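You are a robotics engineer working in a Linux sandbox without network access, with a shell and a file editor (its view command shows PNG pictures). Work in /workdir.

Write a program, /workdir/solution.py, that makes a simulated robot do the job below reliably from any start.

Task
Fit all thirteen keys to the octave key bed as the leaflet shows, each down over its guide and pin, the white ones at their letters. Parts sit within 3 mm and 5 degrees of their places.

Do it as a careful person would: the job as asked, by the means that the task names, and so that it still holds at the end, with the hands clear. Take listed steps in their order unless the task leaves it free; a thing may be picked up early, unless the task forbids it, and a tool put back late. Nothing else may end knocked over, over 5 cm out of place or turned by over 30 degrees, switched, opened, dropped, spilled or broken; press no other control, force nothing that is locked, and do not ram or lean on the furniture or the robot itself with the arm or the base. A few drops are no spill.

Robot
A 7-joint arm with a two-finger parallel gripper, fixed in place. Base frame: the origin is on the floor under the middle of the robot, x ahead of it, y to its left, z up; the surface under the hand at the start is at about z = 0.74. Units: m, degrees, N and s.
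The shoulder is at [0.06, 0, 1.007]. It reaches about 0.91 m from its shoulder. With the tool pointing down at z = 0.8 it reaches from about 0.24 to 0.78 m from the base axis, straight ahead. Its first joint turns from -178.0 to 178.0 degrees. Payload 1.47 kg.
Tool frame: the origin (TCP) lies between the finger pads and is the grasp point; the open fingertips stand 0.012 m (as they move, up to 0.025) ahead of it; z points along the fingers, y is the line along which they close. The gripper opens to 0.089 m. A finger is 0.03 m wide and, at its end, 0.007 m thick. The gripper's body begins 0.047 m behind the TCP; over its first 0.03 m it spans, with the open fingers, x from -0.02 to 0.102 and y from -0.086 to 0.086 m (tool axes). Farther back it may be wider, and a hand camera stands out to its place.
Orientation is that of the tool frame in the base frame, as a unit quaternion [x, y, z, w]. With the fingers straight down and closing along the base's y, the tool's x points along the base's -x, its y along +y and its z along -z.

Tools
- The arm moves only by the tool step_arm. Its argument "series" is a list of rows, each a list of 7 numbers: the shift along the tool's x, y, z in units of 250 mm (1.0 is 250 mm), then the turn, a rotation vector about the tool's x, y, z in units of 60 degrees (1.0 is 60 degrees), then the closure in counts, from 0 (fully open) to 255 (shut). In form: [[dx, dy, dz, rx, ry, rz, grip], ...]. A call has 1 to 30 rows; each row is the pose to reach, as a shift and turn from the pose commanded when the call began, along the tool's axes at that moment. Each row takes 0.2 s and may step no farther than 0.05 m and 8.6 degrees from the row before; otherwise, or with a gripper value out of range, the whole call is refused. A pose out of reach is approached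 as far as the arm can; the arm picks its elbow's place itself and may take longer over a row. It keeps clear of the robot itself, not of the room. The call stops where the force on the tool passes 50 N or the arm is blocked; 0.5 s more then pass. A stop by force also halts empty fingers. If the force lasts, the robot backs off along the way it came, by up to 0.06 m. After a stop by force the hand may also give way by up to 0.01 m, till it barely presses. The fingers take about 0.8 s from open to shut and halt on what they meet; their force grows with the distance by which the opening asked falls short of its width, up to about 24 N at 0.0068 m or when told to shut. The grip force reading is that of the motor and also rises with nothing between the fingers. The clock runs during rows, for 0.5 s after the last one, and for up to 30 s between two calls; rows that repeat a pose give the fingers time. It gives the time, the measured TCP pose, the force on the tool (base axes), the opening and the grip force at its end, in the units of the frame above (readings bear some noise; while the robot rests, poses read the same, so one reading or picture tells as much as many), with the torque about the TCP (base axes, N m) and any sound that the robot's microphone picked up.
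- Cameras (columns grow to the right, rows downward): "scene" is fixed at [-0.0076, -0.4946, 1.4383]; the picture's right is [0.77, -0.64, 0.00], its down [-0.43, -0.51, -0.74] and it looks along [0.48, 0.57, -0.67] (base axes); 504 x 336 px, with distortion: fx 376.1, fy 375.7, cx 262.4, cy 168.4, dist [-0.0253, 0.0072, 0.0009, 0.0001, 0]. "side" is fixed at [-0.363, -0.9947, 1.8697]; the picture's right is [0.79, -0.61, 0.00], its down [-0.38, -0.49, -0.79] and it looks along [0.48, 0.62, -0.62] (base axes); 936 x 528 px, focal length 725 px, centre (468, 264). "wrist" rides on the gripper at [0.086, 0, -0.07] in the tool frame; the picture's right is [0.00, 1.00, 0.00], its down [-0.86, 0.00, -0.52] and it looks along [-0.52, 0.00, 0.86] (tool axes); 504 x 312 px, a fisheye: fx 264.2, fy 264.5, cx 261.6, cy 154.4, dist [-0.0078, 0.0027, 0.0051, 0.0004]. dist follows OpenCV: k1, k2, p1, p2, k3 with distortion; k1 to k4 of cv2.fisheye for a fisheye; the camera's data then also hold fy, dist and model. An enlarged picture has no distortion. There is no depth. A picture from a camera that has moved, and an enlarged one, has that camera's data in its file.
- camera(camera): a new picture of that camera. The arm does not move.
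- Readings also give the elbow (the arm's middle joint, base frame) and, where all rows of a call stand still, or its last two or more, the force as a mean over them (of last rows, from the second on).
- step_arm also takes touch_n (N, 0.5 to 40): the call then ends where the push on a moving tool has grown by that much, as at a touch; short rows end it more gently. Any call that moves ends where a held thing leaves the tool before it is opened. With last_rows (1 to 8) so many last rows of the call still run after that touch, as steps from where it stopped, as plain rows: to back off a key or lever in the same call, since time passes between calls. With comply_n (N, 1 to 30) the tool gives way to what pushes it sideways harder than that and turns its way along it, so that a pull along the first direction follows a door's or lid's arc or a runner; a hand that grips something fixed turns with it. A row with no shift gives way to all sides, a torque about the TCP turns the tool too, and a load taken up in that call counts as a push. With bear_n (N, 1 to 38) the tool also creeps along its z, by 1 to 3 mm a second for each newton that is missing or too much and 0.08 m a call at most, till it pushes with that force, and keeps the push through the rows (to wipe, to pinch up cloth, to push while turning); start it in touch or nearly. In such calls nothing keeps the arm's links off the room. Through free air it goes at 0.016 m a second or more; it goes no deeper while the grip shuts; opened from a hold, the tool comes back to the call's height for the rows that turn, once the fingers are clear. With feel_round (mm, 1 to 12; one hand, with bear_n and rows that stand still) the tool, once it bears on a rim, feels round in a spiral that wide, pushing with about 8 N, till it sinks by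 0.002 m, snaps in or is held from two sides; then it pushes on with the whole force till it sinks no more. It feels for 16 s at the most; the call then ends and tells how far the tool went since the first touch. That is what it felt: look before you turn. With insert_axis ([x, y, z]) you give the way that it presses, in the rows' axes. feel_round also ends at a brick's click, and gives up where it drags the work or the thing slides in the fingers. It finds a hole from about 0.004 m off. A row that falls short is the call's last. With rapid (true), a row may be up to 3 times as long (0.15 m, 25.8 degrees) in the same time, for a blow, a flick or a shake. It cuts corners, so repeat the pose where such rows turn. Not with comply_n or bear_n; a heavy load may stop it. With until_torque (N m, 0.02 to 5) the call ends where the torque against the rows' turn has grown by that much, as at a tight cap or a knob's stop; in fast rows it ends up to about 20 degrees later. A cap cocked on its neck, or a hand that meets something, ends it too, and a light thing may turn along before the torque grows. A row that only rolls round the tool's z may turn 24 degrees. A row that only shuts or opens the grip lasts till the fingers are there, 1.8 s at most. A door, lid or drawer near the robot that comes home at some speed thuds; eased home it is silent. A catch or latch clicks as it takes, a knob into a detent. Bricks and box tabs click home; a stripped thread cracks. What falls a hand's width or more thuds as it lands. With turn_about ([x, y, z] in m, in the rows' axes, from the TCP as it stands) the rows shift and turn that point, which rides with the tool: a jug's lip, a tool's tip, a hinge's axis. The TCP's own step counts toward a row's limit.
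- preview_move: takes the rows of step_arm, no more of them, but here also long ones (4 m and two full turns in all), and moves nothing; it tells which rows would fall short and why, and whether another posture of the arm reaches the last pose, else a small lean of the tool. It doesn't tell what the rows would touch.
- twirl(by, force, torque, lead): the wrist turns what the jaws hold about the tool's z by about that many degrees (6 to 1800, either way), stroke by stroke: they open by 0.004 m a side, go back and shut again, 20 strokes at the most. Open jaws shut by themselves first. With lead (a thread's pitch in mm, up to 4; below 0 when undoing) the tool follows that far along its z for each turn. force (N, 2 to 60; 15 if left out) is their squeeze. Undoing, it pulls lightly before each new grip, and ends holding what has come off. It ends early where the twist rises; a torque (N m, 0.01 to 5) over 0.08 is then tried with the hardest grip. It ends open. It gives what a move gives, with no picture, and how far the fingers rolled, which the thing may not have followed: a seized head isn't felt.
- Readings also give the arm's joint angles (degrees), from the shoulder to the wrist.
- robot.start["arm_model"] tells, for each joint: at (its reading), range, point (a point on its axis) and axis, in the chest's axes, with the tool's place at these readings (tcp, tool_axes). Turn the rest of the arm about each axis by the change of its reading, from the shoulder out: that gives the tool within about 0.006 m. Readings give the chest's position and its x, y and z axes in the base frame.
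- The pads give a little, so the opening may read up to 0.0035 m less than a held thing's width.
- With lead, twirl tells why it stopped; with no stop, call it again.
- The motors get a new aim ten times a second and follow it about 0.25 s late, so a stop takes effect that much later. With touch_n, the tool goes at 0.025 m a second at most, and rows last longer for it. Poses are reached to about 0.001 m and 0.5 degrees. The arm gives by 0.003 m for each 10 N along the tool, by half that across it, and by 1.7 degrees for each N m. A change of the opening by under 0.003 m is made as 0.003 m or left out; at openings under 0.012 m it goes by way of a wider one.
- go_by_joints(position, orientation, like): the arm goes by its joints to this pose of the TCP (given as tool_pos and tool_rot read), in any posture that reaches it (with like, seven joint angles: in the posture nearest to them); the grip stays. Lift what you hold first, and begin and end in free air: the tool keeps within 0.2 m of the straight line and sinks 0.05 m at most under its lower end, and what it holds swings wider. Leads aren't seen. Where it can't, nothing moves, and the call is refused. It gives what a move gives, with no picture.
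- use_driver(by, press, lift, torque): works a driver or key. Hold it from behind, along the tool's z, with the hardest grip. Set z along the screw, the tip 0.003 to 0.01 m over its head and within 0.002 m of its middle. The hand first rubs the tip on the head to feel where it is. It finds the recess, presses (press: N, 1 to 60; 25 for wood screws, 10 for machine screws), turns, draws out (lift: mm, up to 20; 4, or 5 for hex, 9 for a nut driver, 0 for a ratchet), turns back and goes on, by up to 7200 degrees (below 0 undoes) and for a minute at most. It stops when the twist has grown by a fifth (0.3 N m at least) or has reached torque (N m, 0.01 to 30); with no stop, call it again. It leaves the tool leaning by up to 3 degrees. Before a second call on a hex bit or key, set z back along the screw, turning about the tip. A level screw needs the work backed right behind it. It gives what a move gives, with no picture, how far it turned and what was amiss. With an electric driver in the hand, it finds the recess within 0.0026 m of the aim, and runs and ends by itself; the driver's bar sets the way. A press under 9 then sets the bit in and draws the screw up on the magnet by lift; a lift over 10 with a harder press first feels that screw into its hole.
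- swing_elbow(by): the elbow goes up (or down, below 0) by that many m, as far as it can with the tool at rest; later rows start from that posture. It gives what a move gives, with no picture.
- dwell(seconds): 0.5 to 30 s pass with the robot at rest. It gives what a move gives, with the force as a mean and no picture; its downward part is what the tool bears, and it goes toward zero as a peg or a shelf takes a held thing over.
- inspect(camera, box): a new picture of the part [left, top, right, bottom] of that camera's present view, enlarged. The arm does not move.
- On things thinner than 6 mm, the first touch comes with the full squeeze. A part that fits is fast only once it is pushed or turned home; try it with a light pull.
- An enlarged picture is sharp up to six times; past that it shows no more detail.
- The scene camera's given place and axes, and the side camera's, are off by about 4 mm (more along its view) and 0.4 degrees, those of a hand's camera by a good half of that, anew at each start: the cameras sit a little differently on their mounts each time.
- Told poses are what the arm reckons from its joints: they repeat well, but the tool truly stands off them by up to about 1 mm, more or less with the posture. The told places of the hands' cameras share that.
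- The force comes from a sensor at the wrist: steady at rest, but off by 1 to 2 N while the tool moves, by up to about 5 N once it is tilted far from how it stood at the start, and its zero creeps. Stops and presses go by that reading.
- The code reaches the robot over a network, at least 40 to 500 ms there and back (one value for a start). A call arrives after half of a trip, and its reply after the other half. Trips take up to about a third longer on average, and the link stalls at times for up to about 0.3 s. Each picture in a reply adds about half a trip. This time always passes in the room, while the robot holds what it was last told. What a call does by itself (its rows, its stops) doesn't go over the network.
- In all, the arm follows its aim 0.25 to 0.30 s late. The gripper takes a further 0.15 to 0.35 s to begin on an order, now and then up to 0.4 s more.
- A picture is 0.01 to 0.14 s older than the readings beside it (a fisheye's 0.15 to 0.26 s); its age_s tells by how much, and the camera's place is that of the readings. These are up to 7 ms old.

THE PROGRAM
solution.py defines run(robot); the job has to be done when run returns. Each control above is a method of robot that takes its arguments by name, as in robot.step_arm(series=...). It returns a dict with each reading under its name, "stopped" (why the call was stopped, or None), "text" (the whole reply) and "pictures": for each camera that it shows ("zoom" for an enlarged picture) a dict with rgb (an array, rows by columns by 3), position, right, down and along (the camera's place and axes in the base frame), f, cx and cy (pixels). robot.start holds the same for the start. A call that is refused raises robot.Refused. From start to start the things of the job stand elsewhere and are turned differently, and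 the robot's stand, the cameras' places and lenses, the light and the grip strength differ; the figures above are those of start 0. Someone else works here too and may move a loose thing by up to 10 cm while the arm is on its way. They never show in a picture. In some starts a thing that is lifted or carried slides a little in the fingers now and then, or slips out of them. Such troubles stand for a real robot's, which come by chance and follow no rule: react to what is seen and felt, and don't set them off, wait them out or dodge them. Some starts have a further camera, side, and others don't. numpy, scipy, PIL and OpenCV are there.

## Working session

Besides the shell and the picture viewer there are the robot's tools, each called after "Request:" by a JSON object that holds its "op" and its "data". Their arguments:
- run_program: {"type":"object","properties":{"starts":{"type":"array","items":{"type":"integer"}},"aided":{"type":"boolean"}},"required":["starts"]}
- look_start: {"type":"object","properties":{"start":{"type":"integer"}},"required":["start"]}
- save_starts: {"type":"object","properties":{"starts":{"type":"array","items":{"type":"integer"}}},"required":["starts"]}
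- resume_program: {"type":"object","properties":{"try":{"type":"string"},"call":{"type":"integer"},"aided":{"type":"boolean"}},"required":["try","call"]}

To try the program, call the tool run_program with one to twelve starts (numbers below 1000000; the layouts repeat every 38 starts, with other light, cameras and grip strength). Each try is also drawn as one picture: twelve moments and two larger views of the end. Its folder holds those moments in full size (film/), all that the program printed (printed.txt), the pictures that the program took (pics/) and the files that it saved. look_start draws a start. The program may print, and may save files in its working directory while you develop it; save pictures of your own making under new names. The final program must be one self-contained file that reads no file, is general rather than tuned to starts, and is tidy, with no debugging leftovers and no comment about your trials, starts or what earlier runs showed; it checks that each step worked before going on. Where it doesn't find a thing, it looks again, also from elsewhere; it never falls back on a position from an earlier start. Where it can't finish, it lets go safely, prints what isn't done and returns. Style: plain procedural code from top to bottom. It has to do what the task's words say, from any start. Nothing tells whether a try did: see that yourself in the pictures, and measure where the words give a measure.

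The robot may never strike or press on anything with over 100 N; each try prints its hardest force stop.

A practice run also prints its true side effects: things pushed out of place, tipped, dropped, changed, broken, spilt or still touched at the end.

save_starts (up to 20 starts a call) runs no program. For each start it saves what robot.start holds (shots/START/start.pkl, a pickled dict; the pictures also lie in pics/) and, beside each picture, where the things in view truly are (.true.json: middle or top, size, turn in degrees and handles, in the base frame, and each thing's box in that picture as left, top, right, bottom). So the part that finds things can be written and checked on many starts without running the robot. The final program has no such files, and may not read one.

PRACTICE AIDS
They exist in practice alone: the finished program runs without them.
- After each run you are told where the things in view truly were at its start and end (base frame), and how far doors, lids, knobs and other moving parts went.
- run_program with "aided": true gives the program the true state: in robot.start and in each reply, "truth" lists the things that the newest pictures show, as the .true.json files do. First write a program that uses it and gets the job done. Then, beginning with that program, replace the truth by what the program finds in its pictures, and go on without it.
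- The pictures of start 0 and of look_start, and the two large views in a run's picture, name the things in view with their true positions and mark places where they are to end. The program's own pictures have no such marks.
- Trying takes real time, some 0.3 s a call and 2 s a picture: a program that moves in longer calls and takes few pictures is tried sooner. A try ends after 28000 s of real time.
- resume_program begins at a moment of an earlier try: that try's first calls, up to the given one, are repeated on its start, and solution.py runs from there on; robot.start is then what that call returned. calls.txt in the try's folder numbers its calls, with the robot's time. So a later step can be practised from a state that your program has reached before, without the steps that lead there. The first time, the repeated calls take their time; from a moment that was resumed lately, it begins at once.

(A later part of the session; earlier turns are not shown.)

```bash
cd /workdir; cat src/p5_pick.py
```

```text
# ---------------------------------------------------------------- picking a key up

def grip_pose(model, along, depth, face=0, flip=0, pitch=0, lean=0):
    """The tool's pose in the key's frame, and the key's width between the fingers.

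    The hand comes from above the key, or from the face that is turned so far from its top; the fingertips
    reach that deep past the face. Without a flip, the camera is on the side of the tail.
    """
    left, right = (-5.75, 5.75) if model is SHARP else (-11.3, 11.3) if along < -15 else TAILS[model["white"]]
    height = SHARP_HEIGHT if model is SHARP else KEY_HEIGHT
    width, thickness = (height, right - left) if face % 180 else (right - left, height)
    pose = (shift((left + right) / 2, along, height / 2) @ turn("y", face) @ shift(z=thickness / 2 - depth)
            @ turn("z", 90 + flip) @ turn("x", 180) @ turn("y", pitch) @ turn("x", lean) @ shift(z=-tip_depth(width)))
    return pose, width


def next_grip(model, rest):
    """How a key that rests in this way is best taken: for its seat, to lay it upright, or to stand it on end."""
    if rest == UPRIGHT:
        return grip_pose(model, *((-18, 18) if model is SHARP else (-48, 8)))[0]
    return grip_pose(model, 15, 8 if rest == ON_END else -2, 90 * (rest - 1), 180, 40)[0]


@functools.lru_cache(maxsize=None)
def grips(sharp):
    """The ways to take a key, the best first: (cost, how it can then be set down, the arguments of grip_pose)."""
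    ways = []
    for face in (0, 90, 180, 270):
        places = ({-18: 0, -27: 1, -8: 1, 3: 3, 15: 12, -36: 12, 32: 20} if sharp else
                  {-48: 0, -54: 1, -60: 2, -36: 12, -8: 12, 15: 13, 38: 16, 58: 20})
        if face:
            places = {3: 0, 15: 1, -12: 2, -30: 6, 32: 10} if sharp else {-8: 0, 15: 1, 38: 4, 58: 10, -48: 25}
        depths, leans = ((18, 12, 6), spread(21, 7)) if sharp and face % 180 == 0 else ((8, 3, -2), spread(14, 7))
        for along, depth, flip, pitch, lean in itertools.product(places, depths, (0, 180), spread(50, 10), leans):
            bite = depth + 15 * abs(np.sin(np.radians(pitch))) - abs(lean) / 5
            rest = UPRIGHT if not face else ON_END if (pitch if flip else -pitch) >= 40 else 1 + face // 90
            cost = (places[along] + 10 * (flip > 0) + (pitch != 0) * 8 + abs(pitch) / 3 + (lean != 0) * 10
                    + abs(lean) * 1.2 + 1.2 * (depths[0] - depth) + 60 * min(rest, 2))
            if bite > 5:
                ways.append((cost, rest, along, depth, face, flip, pitch, lean))
    return sorted(ways)


def is_above_table(tool, width):
    """Whether the hand, in this pose over a level plane through the origin, comes from above and is clear of it."""
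    return tool[2, 2] < -0.57 and apply(tool, hand_points(width))[:, 2].min() > 0.5


def spin_is_fine(pose):
    """A stretched arm cannot make up with its elbow for the wrist's dead angle."""
    return abs(to_polar(pose)[5]) < 166 or (norm(wrist_of(pose)) < 590 and pose[2, 2] < -0.95)


def drawn_back(key, grip, height):
    """The tool's pose for a grip, drawn back along the gripped faces until it is that much higher."""
    across = (key["pose"] @ pad_frame(inv(grip)))[:3, 0]
    way = (0, 0, 1) - across[2] * across
    return shift(*height * way / max(way[2], 0.3)) @ key["pose"] @ grip


def plan_grip(key, limit=999, without=None):
    """The best grip that is in reach and has room: (cost, tool pose in the key's frame, width, opening), or None."""
    solids, model, best = things(without or key, thin=True), key["model"], None
    for cost, rest, *way in grips(model is SHARP):
        if cost >= (best[0] if best else limit):
            break
        grip, width = grip_pose(model, *way)
        pose, lean = key["pose"] @ grip, abs(way[-1])
        tips = apply(pose, grid((-15, 15), (-width / 2 - 5, width / 2 + 5), (tip_depth(width) - 1,)))
        if pose[2, 2] > -0.57 or gap(tips, solids).min() < 0.5 or tips[:, 2].min() < world["table"] + 1:
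            continue
        if not (in_reach(pose) and in_reach(drawn_back(key, grip, 60), 6) and spin_is_fine(pose)
                and is_above_table(resting(model, rest) @ grip_pose(model, *way[:-1])[0], width)
                and gap(apply(grip, BODY_POINTS), model["solids"]).min() > 6):
            continue
        for slack, penalty in ((5.0, 0), (3.5, 1), (2.2, 6)):
            opening = width / np.cos(np.radians(lean)) + 2 * slack + lean / 7
            points = hand_points(opening)
            if (not best or cost + penalty < best[0]) and all(
                    room_for(drawn_back(key, grip, up), points, solids) > slack / 2.5 for up in (0, 12, 30, 60)):
                best = cost + penalty, grip, width, opening
    return best


def clear_height(key, pose):
    """How far over a grip pose the fingers are well above the key."""
    top = apply(key["pose"], key["model"]["corners"])[:, 2].max()
    return max(42.0, top + 16 - apply(pose, hand_points(30))[:, 2].min())


def go_near(pose, opening):
    """Go to a pose over a key, or as much nearer or farther as reach and room demand."""
    solids = things(thin=True)
    for pull in sorted(range(-60, 130, 6), key=abs):
        over = from_polar(to_polar(pose) - (pull, 0, 0, 0, 0, 0))
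        if in_reach(over, 8) and room_for(over, hand_points(opening), solids) > 3:
            set_opening(opening)
            return travel(over)
    raise Trouble("no room over the key")


def lose(key, reason, fell=False):
    forget(key)
    world["lost"] = key | {"fell": fell or not is_upright(key["pose"]), "denied": True}
    raise Trouble(reason)


def fit_fallen(view, model, pose, solids):
    """Fit a key that is not upright, near that pose: (pose, score)."""
    pose, _ = search(view, model, pose, grid(*[spread(3, 1)] * 3, (0,), (0,), (0,)), 1.0, solids)
    return refine(view, model, pose, (1.5, 1.5, 1.5, 0.7, 0.7, 0.7), solids, (5, 4, 3, 2, 1.5, 1.25))[:2]


def confirm(key):
    """Look at the key from where the hand is; returns whether it still lies, and points, as was thought."""
    model, solids = key["model"], things(key)
    view = close_look(apply(key["pose"], model["corners"] * (2.5, 1.2, 1)))
    if is_upright(key["pose"]):
        guesses = [key["pose"] @ turn("z", way) for way in ((0, 180) if model is SHARP else (0,))]
        fits = [fit_key(view, model, guess, 18, solids, False) for guess in guesses]
        fits = [(pose, score, hole_seen(view, model, pose)) for pose, score in fits]
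        pose, score, hole = max(fits, key=lambda fit: fit[1] + 0.5 * fit[2])
        log("confirm", model["name"], [np.round(fit[1:], 2) for fit in fits], untwist(inv(key["pose"]) @ pose))  #DBG
        found = score > 0.42 and score + 0.5 * hole > 0.75
        for guess in guesses * (model is SHARP):
            overturned, support = fit_key(view, model, guess @ resting(model, UPSIDE_DOWN), 18, solids, False)
            if support > max(score + 0.03, 0.62):
                log("NOTE upside down", support)  #DBG
                pose, score, found = overturned, support, True
    else:
        fits = [fit_fallen(view, model, key["pose"], solids)]
        if fits[0][1] < SURE:
            fits += [fit_fallen(view, model, shift(*aside) @ key["pose"], solids) for aside in grid(*[spread(15, 5)] * 2)]
        pose, score = max(fits, key=lambda fit: fit[1] - 0.01 * norm((fit[0] - key["pose"])[:3, 3]))
        log("confirm fallen", model["name"], score, untwist(inv(key["pose"]) @ pose))  #DBG
        sight = pose[:3, 3] - view["camera"][:3, 3]
        pose = shift(*sight * np.clip((key["pose"][2, 3] - pose[2, 3]) / sight[2], -0.03, 0.03)) @ pose
        found = score > 0.45
    keep("confirm", view, [(model, pose, solids)])  #DBG
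    if not found:
        lose(key, "the key is not where it was")
    change = untwist(inv(key["pose"]) @ pose)
    key["pose"] = pose
    return norm(change[3:]) < 20 and (is_upright(pose) or norm(change[:3]) < 6)


def take(key):
    """Grip a loose key and lift it."""
    for _ in range(3):
        plan = plan_grip(key)
        if not plan:
            lose(key, "no way to grip the key", True)
        _, grip, width, opening = plan
        log("grip", key["model"]["name"], plan[0], untwist(grip), opening)  #DBG
        go_near(drawn_back(key, grip, max(85.0, clear_height(key, key["pose"] @ grip))), opening)
        if confirm(key):
            break
    else:
        lose(key, "the key was not seen for sure", True)
    _, grip, width, opening = plan_grip(key, plan[0] + 15) or plan
    pose = key["pose"] @ grip
    over = drawn_back(key, grip, clear_height(key, pose) - 8)
    go_near(shift(z=8) @ over, opening)
    world["missed"] = True
    if not straight(over, rest=0) or not straight(pose, 14, touch_n=3):
        log("touch on the way down", untwist(inv(pose) @ tool_now()))  #DBG
        if norm((tool_now() - pose)[:3, 3]) > 3.5:
            straight(over, 25)
            lose(key, "the fingers met something on the way to the key")
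        straight(shift(z=0.8) @ tool_now())
    move_fingers(0)
    log("gripped", opening_now(), width, world["reading"]["gripper_force"], untwist(inv(pose) @ tool_now()))  #DBG
    aslant = 1 - abs(grip[:3, 1]).max()
    if not -2.0 < opening_now() - width < 1.6 + 22 * np.sqrt(aslant):
        move_fingers(opening)
        straight(over, 25)
        lose(key, "the fingers did not close on the key")
    forget(key)
    world["missed"] = False
    in_hand = inv(between(world["aim"], tool_now(), 0.6)) @ key["pose"]
    world["held"] = {"model": key["model"], "pose": between_pads(in_hand, grip, width)}
    rise(CARRY_Z)


def pad_frame(in_hand):
    """The key's frame, turned about its length so that x runs from pad to pad and z towards the hand."""
    frames = [turn("y", face) for face in (0, 90, 180, 270)]
    return max(frames, key=lambda frame: abs((in_hand @ frame)[1, 0]) - 0.3 * (in_hand @ frame)[2, 2])


def between_pads(pose, grip, width):
    """A key's pose in the hand after the pads have centred it and, as the opening tells, squared it to their faces."""
    tips = apply(grip, (0, 0, tip_depth(width)))
    across, middle = (pose @ pad_frame(pose))[:3, 0], apply(pose, tips)
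    square = np.degrees(np.cross(across, (0, np.sign(across[1]), 0))) * (opening_now() < width + 0.7)
    return shift(*middle * (1, 0, 1)) @ twist(np.r_[0, 0, 0, square]) @ shift(*-middle) @ pose


def look_in_hand(view, solids):
    """Fit the held key in this picture and note its pose in the hand; returns the fit's score.

    One picture tells little about depth, so the known depth and pitch are kept unless the key has slid.
    """
    held = world["held"]
    frame = pad_frame(held["pose"])
    model, start = in_frame_of(frame, held["model"]), view["tool"] @ held["pose"] @ frame
    firm, free, reaches = (0.5, 0.7, 0.08, 0.06, 0.2, 0.5), (0.5, 3, 2, 3, 0.2, 0.5), (5, 4, 3, 2, 1.5, 1.25)
    pose, support, count = refine(view, model, start, firm, solids, reaches)
    loose = [refine(view, model, pose, free, solids)]
    log("in hand", model["name"], support, count, untwist(inv(start) @ pose), "free", loose[0][1], untwist(inv(pose) @ loose[0][0]))  #DBG
    if support < max(0.65, loose[0][1] - 0.2) or abs(untwist(inv(start) @ pose)[1]) > 1.0:
        pivot = apply(inv(held["pose"] @ frame), (0, 0, 20))
        twists = grid(spread(0.6, 0.6), spread(9, 1), spread(5, 1), spread(2, 1), (0,), (0,))
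        guesses = [start @ shift(*pivot - (0, 0, drop)) @ turn("x", angle) @ shift(*-pivot)
                   for angle in (0, 4, 8, 13, *range(-4, -45, -4)) for drop in (0, 10)]
        if abs(start[2, 1]) > 0.5:
            guesses += [start @ shift(y=-np.sign(start[2, 1]) * slide) for slide in range(8, 65, 8)]
        for guess in guesses:
            loose.append(refine(view, model, search(view, model, guess, twists, 0.9, solids)[0], free, solids, reaches))
        pose, support, _ = max(loose, key=lambda fit: fit[1] * min(1, fit[2] / 50)
                               - 0.003 * norm(untwist(inv(start) @ fit[0])))
        log("SLID", support, untwist(inv(start) @ pose))  #DBG
    if support > 0.55:
        held["pose"] = inv(view["tool"]) @ pose @ inv(frame)
        view["held"] = placed_at(pose, model["solids"])
    return support


def look_at_hand():
    return close_look(apply(tool_now(), grid((-22, 90), (-42, 42), (22,))))


def grip_suits_bed():
    """Whether the key sits in the fingers so that it can go into its seat."""
    model = world["held"]["model"]
    tips = inv(world["held"]["pose"]) @ shift(z=tip_depth(opening_now()))
    tilt = np.degrees(np.arccos(np.clip(-tips[2, 2], -1, 1)))
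    along = (-32, 10) if model is SHARP else (-64, -44)
    heights = (7, 18) if model is SHARP else (9, 16)
    return (tips[1, 0] > 0 and tilt < 7 and opening_now() < 2 * model["corners"][:, 0].max() + 0.8
            and along[0] < tips[1, 3] < along[1] and heights[0] < tips[2, 3] < heights[1])


# ---------------------------------------------------------------- setting a key down, and pushing one free

def height_of_held():
    return lowest(world["held"]["model"], tool_now() @ world["held"]["pose"]) - world["table"]


def free_spot(lie, grip):
    """A pose on the table, among the keys' old places, where the held key can lie so and be taken with that grip."""
    held = world["held"]
    model, solids = held["model"], things(thin=True)
    centre, here = world["bed"][:3, 3], tool_now()[:3, 3]
    places = grid(spread(360, 20), spread(360, 20), (10,)) + centre
    places = places[on_known_table(places) & (gap(places, solids) > 22)]
    places = [place for place in places if all(norm(place - other) > 90 for other in world["avoid"][-3:])]
    places.sort(key=lambda place: norm(place - centre) + 0.3 * norm(place - here) - 2 * min(gap(place[None], solids)[0], 60))
    now, later = hand_points(opening_now() + 10), hand_points(42)
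    for margin in (25, 12, 5):
        for place, angle in itertools.product(places, (0, 45, -45, 90, -90, 135, -135, 180)):
            pose = on_table(*place[:2], heading(place - SHOULDER) + angle - 90) @ lie
            tools = ((pose @ inv(held["pose"]), now), (pose @ grip, later))
            if not all(in_reach(shift(z=height) @ tool, 20) and to_polar(tool)[0] > 280 and abs(to_polar(tool)[5]) < 145
                       for tool, _ in tools for height in (0, CARRY_Z)):
                continue
            skin = apply(pose, model["skin"])
            if (gap(skin, joined([solids, tall_things()])).min() > margin and on_known_table(skin, 25).all()
                    and all(room_for(shift(z=6) @ tool, points, solids) > 4
                            and room_for(shift(z=80) @ tool, points, solids) > 12 for tool, points in tools)):
                return pose
    return None


def lay_down():
    """Set the held key down on a free place of the table, upright if the grip allows it, and let go of it."""
    held = world["held"]
    model, hanging = held["model"], turn("x", 180) @ held["pose"]
    ways = [(resting(model, rest), next_grip(model, rest)) for rest in range(len(RESTS))]
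    ways.append((shift(z=-lowest(model, hanging)) @ hanging, inv(held["pose"])))
    for lie, grip in ways:
        spot = free_spot(lie, grip) if is_above_table(lie @ inv(held["pose"]), opening_now()) else None
        if spot is not None:
            break
    else:
        raise Trouble("no free place to set the key down")
    log("lay down at", untwist(spot))  #DBG
    travel(shift(z=CARRY_Z) @ spot @ inv(held["pose"]))
    view = look_at_hand()
    look_in_hand(view, things())
    keep("laying", view, [(model, view["tool"] @ held["pose"], joined([]))])  #DBG
    if not is_above_table(lie @ inv(held["pose"]), opening_now()):
        raise Trouble("the key has turned in the fingers")
    straight(shift(z=CARRY_Z - 15) @ spot @ inv(held["pose"]), rest=0)
    straight(shift(z=-9) @ spot @ inv(held["pose"]), 10, touch_n=3 if abs(lie[2, 1]) > 0.5 else 6)
    log("laid", (tool_now() @ held["pose"] - spot)[:3, 3])  #DBG
    if height_of_held() > 15 and look_in_hand(look_at_hand(), things()) > 0.75 and height_of_held() > 15:
        world["avoid"].append(spot[:3, 3])
        rise(60)
        raise Trouble("something lies where the key was to be set down")
    off = (tool_now() @ held["pose"] - spot)[:2, 3]
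    key = {"model": model, "pose": shift(*off) @ spot, "score": 1.0, "round": world["round"]}
    world["held"] = None
    move_fingers(opening_now() + 10)
    world["loose"].append(key)
    rise(max(70.0, clear_height(key, world["aim"])))


def pushing_poses(key, frame):
    """Poses of the shut fingers 6 mm behind a key, to push it along the frame's y; the least leaning ones first."""
    points, solids = hand_points(0), placed_at(key["pose"], key["model"]["solids"])
    skin = apply(inv(frame) @ key["pose"], key["model"]["skin"])
    rear = skin[skin[:, 1] < skin[:, 1].min() + 14]
    middle = (rear[:, 0].min() + rear[:, 0].max()) / 2
    outward = turn("z", heading(frame[:3, 3] - SHOULDER) - heading(frame[:, 0]))
    choices = grid((0, 12, 24, 33, 41), spread(24, 12), spread(8, 4), spread(30, 30), (0, 180, 90, -90))
    for lean, sway, aside, *spin in sorted(choices, key=lambda choice: norm(choice * (1, 1.2, 4, 0.6, 0))):
        pose = (outward @ twist((0, 0, 0, sway, -lean, 0)) @ inv(outward) @ turn("z", sum(spin)) @ turn("x", 180)
                @ shift(z=-tip_depth(0)))
        pose = frame @ shift(middle + aside, -130, rear[:, 2].min() + 5 - apply(pose, points)[:, 2].min()) @ pose
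        for _ in range(8):
            pose = shift(*frame[:3, 1] * gap(apply(pose, points), solids).min()) @ pose
        if gap(apply(pose, points[points[:, 2] > -20]), solids).min() < 1:
            yield shift(*-6 * frame[:3, 1]) @ pose


def end_of_push(start, way):
    """Where a push ends: a hand that leans outward rights itself as it comes nearer, with its tips at one height."""
    polar = to_polar(shift(*way) @ start)
    polar[4] += max(0.0, min(-polar[4], 0.25 * (to_polar(start)[0] - polar[0])))
    before, after = (apply(pose, hand_points(0))[:, 2].min() for pose in (start, from_polar(polar)))
    return shift(z=before - after) @ from_polar(polar)


def plan_push(key):
    """A push that brings a wedged or far key where it can be gripped: (first tool pose, way), or None."""
    model, solids, points = key["model"], things(key, thin=True), hand_points(0)
    level = on_table(*apply(key["pose"], model["corners"].mean(0))[:2], heading(key["pose"][:, 1]) - 90)
    skin = apply(key["pose"], model["skin"])
    for limit, side in itertools.product((25, 60) if is_upright(key["pose"]) else (150,), (0, 180, 90, 270)):
        frame = level @ turn("z", side)
        for way in np.arange(30, 171, 20)[:, None] * frame[:3, 1]:
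            swept = np.vstack([skin + share * way for share in np.linspace(0.2, 1, 5)])
            if (gap(swept, joined([solids, tall_things()])).min() > -1.2 and on_known_table(skin + way, 70).all()
                    and plan_grip(key | {"pose": shift(*way - 12 * frame[:3, 1]) @ key["pose"]}, limit, key)):
                break
        else:
            continue
        for start in pushing_poses(key, frame):
            poses = [between(start, end_of_push(start, way), share) for share in np.linspace(0, 1, 7)]
            poses += [shift(z=height) @ pose for pose in (poses[0], poses[-1]) for height in (20, 50)]
            if all(in_reach(pose, 6) and spin_is_fine(pose) and room_for(pose, points, solids) > 1 for pose in poses):
                return start, way
    return None


def push_free(key, start, way):
    """Push a key that cannot be gripped where it lies to a better place."""
    log("NOTE push", to_polar(start), way)  #DBG
    world["missed"] = False
    go_near(shift(z=clear_height(key, start)) @ start, 0)
    if straight(shift(z=clear_height(key, start) - 8) @ start, rest=0) and straight(start, 14, touch_n=3):
        straight(end_of_push(start, way), 14, touch_n=6)
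        straight(shift(*-4 * way / norm(way)) @ world["aim"])
    rise(70)
    forget(key)
    world["lost"] = key | {"pose": shift(*way) @ key["pose"], "fell": not is_upright(key["pose"])}
```

```bash
cd /workdir; cat src/p6_place.py src/p7_run.py; cat src/dbg.py
```

```text
# ---------------------------------------------------------------- fitting a key to the bed

HOVER_Z = FELT_Z + SHARP_HEIGHT + 7
PIN_SEARCH = np.vstack([ring(0, 0, 0, 0.9, 6), ring(0, 0, 0, 1.7, 10)])[:, :2]


def over_seat(job):
    """The tool's pose for the key's underside at the job's height, with its head and tail set aside."""
    model, (across, along) = job["seat"]["model"], job["tail"]
    angle = np.degrees((job["head"] - across) / (model["hole"][1] - model["pocket"][1]))
    aside = (shift(across, along, job["height"] - FELT_Z) @ shift(*model["hole"]) @ turn("z", angle)
             @ shift(*-model["hole"]))
    return job["bed"] @ job["seat"]["pose"] @ aside @ inv(world["held"]["pose"])


def hole_and_pocket(job, tool):
    """How far the held key's pin hole and guide pocket stand beside their places, and their heights."""
    model = job["seat"]["model"]
    points = np.array([model["hole"], model["pocket"]])
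    return apply(inv(job["bed"] @ job["seat"]["pose"]) @ tool @ world["held"]["pose"], points) - points + (0, 0, FELT_Z)


def wrench(job):
    """Force and torque on the tool in the bed's axes, less what they were in free air."""
    axes, reading = job["bed"][:3, :3].T, world["reading"]
    return np.r_[axes @ reading.get("mean force", reading["contact_force"]), axes @ reading["ft_torque"]] - job["zero"]


def move_key(job, touch=None, **changes):
    """Bring the key gently to a new height or offset; returns whether it got there without a touch."""
    job.update(changes)
    arrived = straight(over_seat(job), 2.5, 3, **({"touch_n": touch} if touch else {}))
    log("   key", job["height"], np.array(job["tail"], float), job["head"], "is", hole_and_pocket(job, tool_now()).ravel(), "W", wrench(job), "" if arrived else "TOUCH")  #DBG
    return arrived


def look_at_seat(job):
    """One picture for both the key in the hand and the bed under it; returns the two fits' scores."""
    view = look_at_hand()
    key_seen = look_in_hand(view, things())
    hole = hole_seen(view, job["seat"]["model"], view["tool"] @ world["held"]["pose"])
    log("hole", hole)  #DBG
    solids = joined([view["held"], things(BED)])
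    bed, _ = search(view, BED, job["bed"], level_twists(2, 2, 0, 0.4, 110), 0.4, solids)
    bed, bed_seen, count = refine(view, BED, bed, (1.5, 1.5, 0.3, 0.05, 0.05, 0.15), solids, (3, 2, 1.5, 1.25))
    log("bed from here", bed_seen, count, untwist(inv(world["bed"]) @ bed), "aim", untwist(inv(world["aim"]) @ view["tool"]))  #DBG
    keep("seat", view, [(world["held"]["model"], view["tool"] @ world["held"]["pose"], things()), (BED, bed, solids)])  #DBG
    if count > 45 and bed_seen > 0.5:
        job["bed"] = bed
    job["seen"] = hole_and_pocket(job, view["tool"])
    world["aim"] = between(world["aim"], view["tool"], 0.6)
    return key_seen > 0.55 and hole > 0.4, bed_seen > 0.5 or count <= 45


def release_height(job):
    """How low the key's underside can go before the opened fingers would meet its neighbours."""
    points, solids = hand_points(opening_now() + 4), things()
    points = points[points[:, 2] > 14]
    for height in np.arange(FELT_Z + 0.7, GUIDE_Z, 0.5):
        if gap(apply(over_seat(job | {"height": height}), points), solids).min() > 1.0:
            return height
    return GUIDE_Z


def line_up(job, height):
    """Come down to a height over the pin, and nudge the key until it stands as it should."""
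    move_key(job, 3, height=height)
    for _ in range(3):
        hole, pocket = hole_and_pocket(job, tool_now())
        if max(norm(hole[:2] - job["tail"]), abs(pocket[0] - job["head"])) < 0.75:
            return
        world["aim"] = between(world["aim"], tool_now(), 0.4)
        move_key(job)


def rests_on_top(job):
    """Whether the key is borne up by more than friction at its sides explains."""
    force = wrench(job)[:3]
    return force[2] - 0.5 * norm(force[:2]) > 0.45


def tail_bears(job):
    """Whether it is the tail that rests on something, rather than the head."""
    _, push, _, torque, _, _ = wrench(job)
    return torque - 0.037 * push > (-0.04 if job["height"] > PIN_Z - 4.5 else 0.09)


def feel_round(job, tails, heads):
    """While the key rests on the tip of its pin or on an edge, try the next offset; returns whether it came free."""
    push = wrench(job)[:2]
    while rests_on_top(job):
        if not (tails and heads):
            return False
        if tail_bears(job):
            tails.sort(key=lambda tail: 3 * norm(tail) + norm(tail - job["tail"]) - np.clip(push @ tail, -1, 1))
            move_key(job, tail=tails.pop(0))
        else:
            move_key(job, head=heads.pop(0))
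    job["tail"] = job["tail"] + np.clip(0.2 * wrench(job)[:2], -0.6, 0.6)
    return True


def lower_key(job):
    """Lower the key step by step over its pin, past its neighbour and over its guide; returns whether it went in."""
    beside = job["seat"]["model"]["white"] not in (None, 0)
    job.update(tail=np.zeros(2), head=0.8 * beside)
    line_up(job, PIN_Z + 5.5)
    job["zero"] = job["zero"] + wrench(job)
    tails, heads = list(PIN_SEARCH), [1.5, 2.2, 0.0] * beside + [0.8, -0.8, 1.5, -1.5]
    for height in np.arange(PIN_Z + 2.6, GUIDE_Z - 3, -2.2):
        if beside and height < GUIDE_Z + 2.5 < job["height"]:
            job["head"], heads = -0.1, [-0.8, 0.7, -1.5, 1.4]
        move_key(job, height=height)
        if not feel_round(job, tails, heads):
            return False
    move_key(job, 4, height=release_height(job))
    look_at_seat(job)
    log("before letting go", job["seen"].ravel())  #DBG
    return job["seen"][0, 2] < PIN_Z - 7 and job["seen"][1, 2] < GUIDE_Z - 2


def hover(job, height):
    """Hold the key at a height over its seat, and see that it sits well in the fingers and the bed is there."""
    job.update(height=height)
    straight(over_seat(job), 10, 2)
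    key_seen, bed_seen = look_at_seat(job)
    if not key_seen or not grip_suits_bed():
        raise Trouble("the key sits badly in the fingers")
    if not bed_seen:
        world["bed_lost"] = True
        raise Trouble("the bed is not where it was")


def seat_key(seat):
    """Put the held key into its seat and let go of it."""
    job = {"seat": seat, "bed": world["bed"], "height": CARRY_Z, "head": 0.0, "tail": np.zeros(2), "zero": np.zeros(6)}
    travel(over_seat(job))
    hover(job, CARRY_Z)
    for _ in range(3):
        hover(job, HOVER_Z)
        if lower_key(job):
            break
    else:
        rise(CARRY_Z - job["height"])
        raise Trouble("the key does not go into its seat")
    world["held"] = None
    move_fingers(opening_now() + 4.5)
    rise(55)
    world["fitted"].append(seat)


def lift_of(views, seat, pitch):
    """How far the key is seen to stand over its seat at its higher end, or None where it is not seen there."""
    model, pose, solids = seat["model"], world["bed"] @ seat["pose"], things(seat)
    near, _ = search(views, model, pose, level_twists(1.6, 1.2, 0.8, 0.4, 60), 0.4, solids)
    fits = [refine(views, model, near, (0.8, 0.8, 0.3, 0.05, 0.3, 0.7), solids, (2, 1.5, 1.25))]
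    fits += [refine(views, model, pose @ shift(z=lift), (0.8, 0.8, 3, pitch, 1, 0.7), solids, (5, 4, 3, 2, 1.5, 1.25))
             for lift in (0, 7)]
    fitted, support, _ = fits[int(np.argmax([fit[1] - 0.07 * rank for rank, fit in enumerate(fits)]))]
    log("seated", seat["name"], [round(fit[1], 2) for fit in fits], untwist(inv(pose) @ fitted))  #DBG
    return apply(inv(pose) @ fitted, [model["hole"], model["pocket"]])[:, 2].max() if support > 0.55 else None


def press_down(seat):
    """Press a key that has stuck on its way down with the shut fingers."""
    model = seat["model"]
    pose = world["bed"] @ seat["pose"] @ grip_pose(model, 0 if model is SHARP else -48, 0)[0]
    log("NOTE press", seat["name"])  #DBG
    set_opening(0)
    travel(shift(z=40) @ pose)
    straight(shift(z=-2) @ pose, 8, touch_n=8)
    rise(55)


def unseat(seat):
    world["fitted"] = [other for other in world["fitted"] if other is not seat]
    world["lost"] = {"model": seat["model"], "pose": world["bed"] @ seat["pose"], "fell": True}
    raise Trouble(f"the key {seat['name']} is not down in its seat")


def check_seat(seat):
    """See that the key under the hand is down in its seat."""
    model = seat["model"]
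    for pressed in (False, True):
        view = close_look(apply(world["bed"] @ seat["pose"], model["corners"] * (2.5, 1.15, 1)))
        keep("seated", view, [(model, world["bed"] @ seat["pose"], things(seat))])  #DBG
        lift = lift_of(view, seat, 0.05)
        if lift is not None and lift < 3 + pressed:
            return
        if lift is None or pressed:
            unseat(seat)
        press_down(seat)


def check_all():
    """Look at the whole row from two sides, and see that every key is down in its seat."""
    set_opening(FULL_OPENING)
    views = []
    for roll in (24, -24):
        if look_from(world["bed"][:3, 3] + (0, 0, 30), 290, 0, 20, roll):
            view = close_look(apply(world["bed"], BED["corners"]))
            bed, support = fit_bed(view, world["bed"], 5)
            log("bed at the end", support, untwist(inv(world["bed"]) @ bed))  #DBG
            if support < 0.5:
                world["bed_lost"] = True
                raise Trouble("the bed is not where it was")
            view["camera"] = world["bed"] @ inv(bed) @ view["camera"]
            keep("final", view, [(seat["model"], world["bed"] @ seat["pose"], things(seat)) for seat in SEATS])  #DBG
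            views.append(view)
    for seat in SEATS:
        lift = lift_of(views, seat, 2)
        if lift is None:
            unseat(seat)
        if lift > 2.5:
            press_down(seat)
            check_seat(seat)


# ---------------------------------------------------------------- the job

def next_key(model):
    """The loose key of this kind that is easiest to take; any key that has fallen over comes first."""
    if not loose_keys(model):
        survey()
    if not loose_keys(model):
        world["lost"] = {"model": model, "pose": world["bed"], "fell": True}
        raise Trouble("the key was not found")
    keys = [key for key in world["loose"] if not is_upright(key["pose"])] or loose_keys(model)
    return min(keys, key=lambda key: (plan_grip(key, 30) or (40,))[0] - 20 * key["score"])


def neighbour_to_move(key):
    """The nearest key that may be in the way of this one and can itself be gripped, or None; loose ones go first."""
    skin = apply(key["pose"], key["model"]["skin"])

    def distance(other):
        return gap(skin, placed_at(other["pose"], other["model"]["solids"])).min()

    for other in sorted(world["loose"], key=distance):
        if other is not key and distance(other) < 45 and plan_grip(other):
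            return other
    for seat in world["fitted"][::-1]:
        other = {"model": seat["model"], "pose": world["bed"] @ seat["pose"], "score": 1.0, "round": world["round"]}
        if distance(other) < 18 and plan_grip(other, 30, seat):
            world["fitted"] = [fitted for fitted in world["fitted"] if fitted is not seat]
            world["loose"].append(other)
            return other
    return None


def fit_next(seat):
    """Fit a key to this seat, or do what it takes to make that possible."""
    log("=====", seat["name"])  #DBG
    key = next_key(seat["model"])
    push = None if plan_grip(key, 30 if world["missed"] else 999) else plan_push(key)
    if push:
        push_free(key, *push)
    elif not plan_grip(key):
        log("NOTE move neighbour")  #DBG
        take(neighbour_to_move(key) or key)
    else:
        take(key)
        if key["model"] is seat["model"] and grip_suits_bed():
            seat_key(seat)
            check_seat(seat)


def next_step():
    """Do what is due next; returns whether the job is done."""
    waiting = [seat for seat in SEATS if not is_fitted(seat)]
    world["loose"] = [key for key in world["loose"] if still_to_take(key["model"])]
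    if world["bed_lost"]:
        refind_bed()
    elif world["held"]:
        lay_down()
    elif world["lost"]:
        lost, world["lost"] = world["lost"], None
        look_for(lost)
    elif not waiting:
        check_all()
        return True
    else:
        fit_next(waiting[0])
    return False


def fit_keys():
    """Go on step by step, for as long as keys keep going in."""
    most, steps, reason = 0, 0, "the key did not come to lie so that it could be fitted"
    while steps < 90:
        try:
            if next_step():
                return
        except Trouble as trouble:
            log("TROUBLE", trouble)  #DBG
            reason, steps = trouble, steps + 1
        most, steps = max(most, len(world["fitted"])), 0 if len(world["fitted"]) > most else steps + 1
    raise Trouble(reason)


def let_go():
    """Set down what is still held, at the worst right under the hand, and lift the hand clear."""
    for _ in range(3):
        with contextlib.suppress(Trouble):
            if world["held"]:
                lay_down()
    with contextlib.suppress(Trouble):
        if world["held"]:
            straight(shift(z=-height_of_held() - 10) @ world["aim"], 10, touch_n=3)
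            world["held"] = None
            move_fingers(opening_now() + 10)
        rise(60)


def run(robot):
    start = robot.start
    world.update(robot=robot, reading=start, arm=start["arm_model"], lens=start["pictures"]["wrist"], closure=0,
                 eye=np.eye(4), mounts=[], doubt=5.0, table=740.0, headroom=275.0, bed=None, bed_lost=False,
                 leaflet=None, wall=None, loose=[], fitted=[], held=None, lost=None, missed=False,
                 ground=[], odd=[], avoid=[], round=0)
    world["aim"] = tool_now()
    hand_view(world["lens"])
    try:
        rise(max(0.0, 1120 - tool_now()[2, 3]))
        locate_bed()
        locate_leaflet_and_wall()
        calibrate()
        survey(at_least=4)
        fit_keys()
    except Trouble as trouble:
        print("Stopped:", trouble)
        print("Not fitted:", ", ".join(seat["name"] for seat in SEATS if not is_fitted(seat)) or "none, but not checked")
        let_go()
import os, pickle, time
_LOG = {"f": None, "level": 2, "n": 0, "t0": time.time(), "echo": False, "keys": {'ft_torque', 'gripper_force', 'tool_pos', 'opening', "joints allow a turn about the tool's z of", 'contact_force', 'stopped', 'chest axes', 'text', 'elbow', 'pictures', 't', 'joint angles', 'tool_rot', 'chest position', 'mean force', 'truth'} | {f"stopped in row {i}" for i in range(31)}}
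np.set_printoptions(precision=2, suppress=True, linewidth=200, legacy="1.25")
def log(*a, level=1):
    if level > _LOG["level"]: return
    s = " ".join(f"{x:.2f}" if isinstance(x, (float, np.floating)) else str(x) for x in a)
    if _LOG["echo"]: print(s); return
    if _LOG["f"] is None: _LOG["f"] = open("log.txt", "w")
    r = world.get("reading") or {}
    _LOG["f"].write(f"[{r.get('t')}|{world.get('calls')}] {s}\n"); _LOG["f"].flush()
def overlay(view, items, sc=1.5):
    im = cv2.resize(np.uint8(255*(view["rgb"][:, :, ::-1]/255)**.8), None, fx=sc, fy=sc, interpolation=cv2.INTER_CUBIC)
    for model, pose, solids in items:
        _, spots, normal, mo = seen_edges(view, model, pose, solids)
        if not len(spots): continue
        u = max(1, .38 * pixels_per_mm(mo)); off, w = nearest_edges(view, spots, normal, 1.25 * u); off /= u
        for p, ok in zip((spots + .5) * sc - .5, (abs(off) < .75) & (w > .15)):
            cv2.circle(im, (int(p[0] * 16), int(p[1] * 16)), 14, (0, 255, 0) if ok else (255, 0, 255), -1, cv2.LINE_AA, 4)
    return im
def keep(name, view, items=()):
    _LOG["n"] += 1
    os.makedirs("dbg", exist_ok=True)
    base = f"dbg/{_LOG['n']:03d}_{name.replace(' ', '_')}"
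    cv2.imwrite(base + ".jpg", overlay(view, items))
    slim = {k: v for k, v in view.items() if k not in ("rgb", "log", "smooth", "slopes")}
    state = {k: world.get(k) for k in ("bed", "leaflet", "wall", "eye", "mount", "table", "doubt")}
    state["ground"] = world["ground"]
    state["fitted"] = [s["name"] for s in world["fitted"]]
    state["loose"] = [(k["model"]["name"], k["pose"]) for k in world["loose"]]
    state["held"] = world["held"] and (world["held"]["model"]["name"], world["held"]["pose"])
    state["reading"] = {k: v for k, v in world["reading"].items() if k != "pictures"}
    pickle.dump((slim, [(m.get("name", "bed"), p, s) for m, p, s in items], state), open(base + ".pkl", "wb"))
    log("kept", base)

def restore(path):
    _, _, st = pickle.load(open(path, "rb"))
    models = {x["name"]: x for x in WHITES + [SHARP]}
    world.update({k: st[k] for k in ("bed", "leaflet", "wall", "eye", "mount", "table", "doubt")})
    world["mounts"] = [untwist(st["mount"])] * 30
    world["fitted"] = [s for s in SEATS if s["name"] in st["fitted"]]
    world["loose"] = [{"model": models[n], "pose": p, "score": .9, "round": 0} for n, p in st["loose"]]
    world["ground"] = st.get("ground") or [k["pose"][:2, 3] for k in world["loose"]]
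    world["round"] = 1
```

```bash
cd /workdir; ls runs | tail -30; for s in 12 2; do d=$(ls -d runs/030_start$s); echo == $d; grep -n -B16 -A8 "was refused" $d/log.txt | cut -c1-260; done; grep -l "was refused" runs/*/log.txt
```

```text
027_start48
027_start51
027_start52
027_start53
027_start64
027_start66
028_start0
028_start10
028_start13
028_start14
028_start19
028_start24
028_start3
028_start6
029_start1
029_start19
029_start22
029_start31
029_start35
029_start5
029_start7
029_start9
030_start12
030_start16
030_start19
030_start2
030_start31
030_start37
030_start4
030_start8
== runs/030_start12
818-[618.9|347] follow 30 {} miss [-0.72 -0.87 -0.55  0.08  0.02  0.26] q [46.6, 14.7, -10.8, 117.3, 3.8, 48.1, 32.3] F [0.0, 0.4, -0.3] [-0.07, -0.01, 0.01] op 0.03 
819-[623.7|348] follow 21 {} miss [-0.32  0.58 -0.22 -0.07 -0.25  0.3 ] q [55.9, 6.3, -30.3, 129.2, 4.6, 45.2, 161.1] F [-0.1, 0.5, 0.0] [-0.08, -0.01, 0.01] op 0.03 
820-[623.7|348]   miss [-0.32  0.58 -0.22 -0.07 -0.25  0.3 ] [55.9, 6.3, -30.3, 129.2, 4.6, 45.2, 161.1]
821-[623.7|349] confirm F [array([0.97, 0.5 ])] [-0.38  0.09  0.04  0.01 -0.05 -0.09]
822-[623.7|349] kept dbg/070_confirm
823-[623.7|349] posture? [ 55.9   6.3 -30.3 129.2   4.6  45.2 161.1] [ 25.93   5.45  -0.   129.23   0.12  45.08 164.42] 1.89 75.64
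824-[625.4|350] posture [27.5, 5.4, -1.6, 129.3, 0.1, 45.1, 164.3] [ 0.25  0.02 -0.26  0.06 -0.13  0.1 ] None
825-[625.4|350] travel [ 454.94   25.81  818.31    0.01    0.   -164.24] 2 2
826-[626.9|351] follow 4 {} miss [ 0.48  0.44  0.31  0.05 -0.11  0.1 ] q [27.5, 10.4, -1.7, 131.3, 0.5, 38.1, 164.0] F [-0.1, 0.3, -0.1] [-0.04, -0.01, 0.0] op 0.03 
827-[626.9|351]   miss [ 0.48  0.44  0.31  0.05 -0.11  0.1 ] [27.5, 10.4, -1.7, 131.3, 0.5, 38.1, 164.0]
828-[627.7|352] follow 1 {} miss [-0.04  0.12 -0.39  0.05 -0.11  0.1 ] q [27.5, 11.5, -1.7, 131.4, 0.5, 37.0, 163.9] F [0.0, 0.4, -0.2] [-0.05, 0.0, 0.01] op 0.03 
829-[629.9|353] follow 4 {'touch_n': 3} miss [ 0.12  0.39  0.11  0.05 -0.11  0.1 ] q [27.5, 16.3, -1.6, 132.1, 0.8, 31.6, 163.7] F [0.1, 0.7, 0.3] [-0.1, 0.01, 0.01] op 0.03 
830-[631.5|354] follow 3 {} miss [ 0.12  0.39  0.21  0.05 -0.11  0.1 ] q [27.5, 16.3, -1.6, 132.0, 0.8, 31.6, 163.7] F [0.0, 0.5, 0.3] [-0.09, 0.01, 0.02] op 0.02 
831-[631.5|354] gripped 22.40 22.60 22.10 [ 0.12  0.39  0.21  0.05 -0.11  0.1 ]
832-[633.2|355] follow 5 {} miss [-0.11  0.05 -0.49  0.05 -0.11  0.1 ] q [27.8, 5.2, -2.0, 129.0, 0.2, 45.7, 164.1] F [0.0, 0.5, -0.4] [-0.06, -0.01, 0.01] op 0.02 
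833-[633.2|355] travel [598.5   54.72 864.21  -0.    -0.13 167.74] 2 49
834:[633.2|356] TROUBLE step_arm was refused: row 1 steps farther than a row can; nothing moved
835-[633.2|356] lay down at [452.05 315.6  739.38   0.     0.   -51.17]
836-[633.2|356] travel [455.37  38.83 864.15   0.     0.06  -0.  ] 2 24
837-[639.2|357] follow 26 {} miss [ 0.49  0.32  0.15 -0.03 -0.19 -0.17] q [25.7, 5.8, 13.3, 128.4, -1.8, 46.3, 1.1] F [0.1, 0.3, -0.6] [-0.06, 0.02, 0.0] op 0.02 
838-[639.2|357]   miss [ 0.49  0.32  0.15 -0.03 -0.19 -0.17] [25.7, 5.8, 13.3, 128.4, -1.8, 46.3, 1.1]
839-[639.2|358] in hand F 0.90 72 [ 0.18  0.24 -0.01  0.   -0.04 -0.04] free 0.94 [ 0.03 -0.12  0.03  0.17 -0.05  0.  ]
840-[639.2|358] kept dbg/071_laying
841-[640.2|359] follow 1 {} miss [ 0.07  0.3  -0.64  0.18  0.14 -0.28] q [25.6, 7.0, 13.3, 129.7, -2.1, 43.4, 1.2] F [0.0, 0.3, -0.2] [-0.06, 0.01, 0.0] op 0.02 
842-[644.1|360] follow 10 {'touch_n': 6} miss [-0.23 -0.45 -9.04  0.18  0.14 -0.13] q [26.5, 16.7, 12.0, 131.9, -6.1, 31.9, 4.2] F [0.0, 0.6, 0.2] [-0.15, 0.08, 0.0] op 0.02 stopped in row 9: the force on the tool changed by as much as was asked; the commanded
== runs/030_start2
772-[556.5|315] ===== low C
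773-[556.5|315] grip low C 0.00 [ -0.   -48.    36.9  127.28 127.28   0.  ] 32.60
774-[556.5|315] travel [338.17  29.62 860.74   0.     0.01  73.57] 2 17
775-[561.2|316] follow 19 {} miss [-0.33 -0.89 -0.46 -0.35  0.12 -0.05] q [30.2, -16.3, -0.6, 152.9, -0.2, 43.0, -73.4] F [0.6, 0.4, -0.5] [-0.06, 0.08, 0.0] op 0.03 
776-[561.2|316]   miss [-0.33 -0.89 -0.46 -0.35  0.12 -0.05] [30.2, -16.3, -0.6, 152.9, -0.2, 43.0, -73.4]
777-[561.2|317] confirm low C [array([0.95, 0.5 ])] [-0.28  0.54  0.38 -0.02  0.01 -0.02]
778-[561.2|317] kept dbg/067_confirm
779-[561.2|317] travel [338.04  29.72 818.13  -0.01   0.03  73.45] 2 2
780-[562.9|318] follow 4 {} miss [-0.8  -0.05 -0.27  0.05  0.11 -0.07] q [30.2, -9.3, -0.6, 155.0, -0.1, 34.2, -73.5] F [0.2, 0.3, -0.4] [-0.06, 0.03, 0.01] op 0.03 
781-[562.9|318]   miss [-0.8  -0.05 -0.27  0.05  0.11 -0.07] [30.2, -9.3, -0.6, 155.0, -0.1, 34.2, -73.5]
782-[563.8|319] follow 1 {} miss [ 0.75 -0.1   0.43 -0.02  0.02 -0.07] q [30.2, -7.6, -0.5, 155.2, 0.0, 32.4, -73.4] F [0.4, 0.7, -0.1] [-0.12, 0.05, 0.01] op 0.03 
783-[565.9|320] follow 4 {'touch_n': 3} miss [-0.65 -0.21 -0.17  0.05  0.11 -0.07] q [30.1, -1.1, -0.5, 156.2, 0.1, 24.8, -73.7] F [0.2, 0.1, -0.5] [-0.02, 0.04, 0.01] op 0.03 
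784-[567.6|321] follow 3 {} miss [-0.65 -0.21 -0.27  0.05  0.11 -0.07] q [30.1, -1.1, -0.5, 156.2, 0.1, 24.8, -73.7] F [0.2, 0.2, -0.5] [-0.05, 0.03, 0.01] op 0.02 
785-[567.6|321] gripped 22.90 22.60 27.40 [-0.65 -0.21 -0.27  0.05  0.11 -0.07]
786-[569.2|322] follow 5 {} miss [ 0.1  -0.35 -0.37 -0.02  0.02 -0.07] q [29.9, -16.5, -0.1, 152.3, 0.0, 44.2, -73.4] F [0.1, 0.6, -0.9] [-0.11, 0.02, 0.01] op 0.02 
787-[569.2|322] travel [ 619.56   40.25  863.9     0.05    0.15 -171.58] 2 32
788:[569.2|323] TROUBLE step_arm was refused: row 1 steps farther than a row can; nothing moved
789-[569.2|323] lay down at [369.45 227.92 739.03   0.     0.    36.37]
790-[569.2|323] travel [387.37  29.2  864.09   0.06   0.01  97.18] 2 4
791-[571.2|324] follow 6 {} miss [-0.02 -0.08  0.19 -0.26 -0.06 -0.04] q [32.2, -6.8, -3.0, 143.1, -0.5, 43.5, -96.8] F [0.1, 0.2, -1.0] [-0.04, 0.0, 0.0] op 0.02 
792-[571.2|324]   miss [-0.02 -0.08  0.19 -0.26 -0.06 -0.04] [32.2, -6.8, -3.0, 143.1, -0.5, 43.5, -96.8]
793-[571.2|325] in hand low C 0.96 74 [ 0.21 -0.1   0.01 -0.03  0.02 -0.13] free 0.97 [-0.   -0.   -0.2  -0.28 -0.01  0.  ]
794-[571.2|325] kept dbg/068_laying
795-[572.3|326] follow 1 {} miss [-0.04 -0.54 -0.34 -0.24 -0.09  0.1 ] q [32.1, -5.0, -2.9, 144.0, -0.4, 40.8, -96.9] F [0.1, 0.3, -0.9] [-0.07, 0.02, 0.01] op 0.02 
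796-[576.2|327] follow 10 {'touch_n': 6} miss [-0.18  0.34 -9.24 -0.24 -0.09  0.1 ] q [31.6, 6.5, -2.4, 146.3, 0.7, 26.9, -97.8] F [0.3, 0.2, 0.2] [-0.08, -0.01, 0.01] op 0.02 stopped in row 9: the force on the tool changed by as much as was asked; the command
runs/023_start20/log.txt
runs/023_start21/log.txt
runs/024_start26/log.txt
runs/024_start28/log.txt
runs/028_start6/log.txt
runs/030_start12/log.txt
runs/030_start2/log.txt
```

```bash
cd /workdir; ls runs/030_start12 | head; grep -n "^356\|^ *356\|^355\|^347" runs/030_start12/calls.txt | cut -c1-1500; for d in 023_start20 023_start21 024_start26 024_start28 028_start6; do grep -B2 "was refused" runs/$d/log.txt | cut -c1-220; done
```

```text
calls.txt
dbg
film
film.png
log.txt
pics
printed.txt
solution.py
347:347 618.9 s step_arm
355:355 633.2 s step_arm
356:356 639.2 s step_arm
[73.6|39] kept dbg/015_keys
[73.6|39] keys [('low C', 0.91, 307, -86, 174), ('D', 0.94, 321, 100, -84), ('sharp', 0.62, 359, 151, -86)]
[73.6|40] NOTE refused go_by_joints was refused: it found no way there; nothing moved
[60.1|31] kept dbg/011_keys
[60.1|31] keys [('low C', 0.94, 349, -87, -97), ('F', 0.88, 344, -235, 69), ('sharp', 0.79, 368, -130, -91), ('sharp', 0.67, 173, 10, 0)]
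[60.1|32] NOTE refused go_by_joints was refused: it found no way there; nothing moved
[447.5|236] TEXT {'out of reach, approached as far as the arm can': "row 7 (row 7: the arm would meet the robot's body; short by 0.037 m and 6.0 degrees)"}
[447.5|236] look_from the arm did not get where it was sent
[447.5|237] NOTE refused go_by_joints was refused: it found no way there; nothing moved
--
[557.4|286] follow 20 {} miss [ 0.29  0.18 -0.51 -0.23  0.12  0.03] q [-3.2, -97.5, -60.2, 159.6, -38.6, 80.5, 7.5] F [-0.4, -1.0, 0.2] [0.14, -0.03, 0.03] op 0.09 
[557.4|286]   miss [ 0.29  0.18 -0.51 -0.23  0.12  0.03] [-3.2, -97.5, -60.2, 159.6, -38.6, 80.5, 7.5]
[557.4|288] NOTE refused go_by_joints was refused: it found no way there; nothing moved
[107.2|48] ===== C sharp
[107.2|48] grip sharp 0.00 [ -0.   -18.    38.17 127.28 127.28   0.  ] 21.50
[107.2|49] NOTE refused go_by_joints was refused: it found no way there; nothing moved
--
[455.5|238] TEXT {'out of reach, approached as far as the arm can': "row 6 (row 6: the arm would meet the robot's body; short by 0.028 m and 3.0 degrees)"}
[455.5|238] look_from the arm did not get where it was sent
[455.5|239] NOTE refused go_by_joints was refused: it found no way there; nothing moved
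--
[457.0|240] TEXT {'out of reach, approached as far as the arm can': "row 1 (row 1: the arm would meet the robot's body; short by 0.026 m and 4.0 degrees)"}
[457.0|240] look_from the arm did not get where it was sent
[457.0|241] NOTE refused go_by_joints was refused: it found no way there; nothing moved
--
[473.0|248] kept dbg/067_fallen
[473.0|248] NOTE look round sharp 2 0.78 [  7.39 510.27 738.48   0.66   2.05 -44.74]
[473.0|249] NOTE refused go_by_joints was refused: it found no way there; nothing moved
--
[492.8|259] ===== A sharp
[492.8|259] grip sharp 0.00 [ -0.   -18.    38.17 127.28 127.28   0.  ] 21.50
[492.8|260] NOTE refused go_by_joints was refused: it found no way there; nothing moved
[728.2|440] follow 5 {} miss [ 0.38  0.39  0.42  0.19  0.03 -0.13] q [-19.6, 33.4, -3.9, 87.9, 2.3, 58.7, 151.2] F [-0.1, 0.3, 0.5] [-0.04, -0.03, 0.0] op 0.02 
[728.2|440] travel [423.2   -5.94 865.68  -0.11  -0.15  86.46] 2 35
[728.2|441] TROUBLE step_arm was refused: row 1 steps farther than a row can; nothing moved
```

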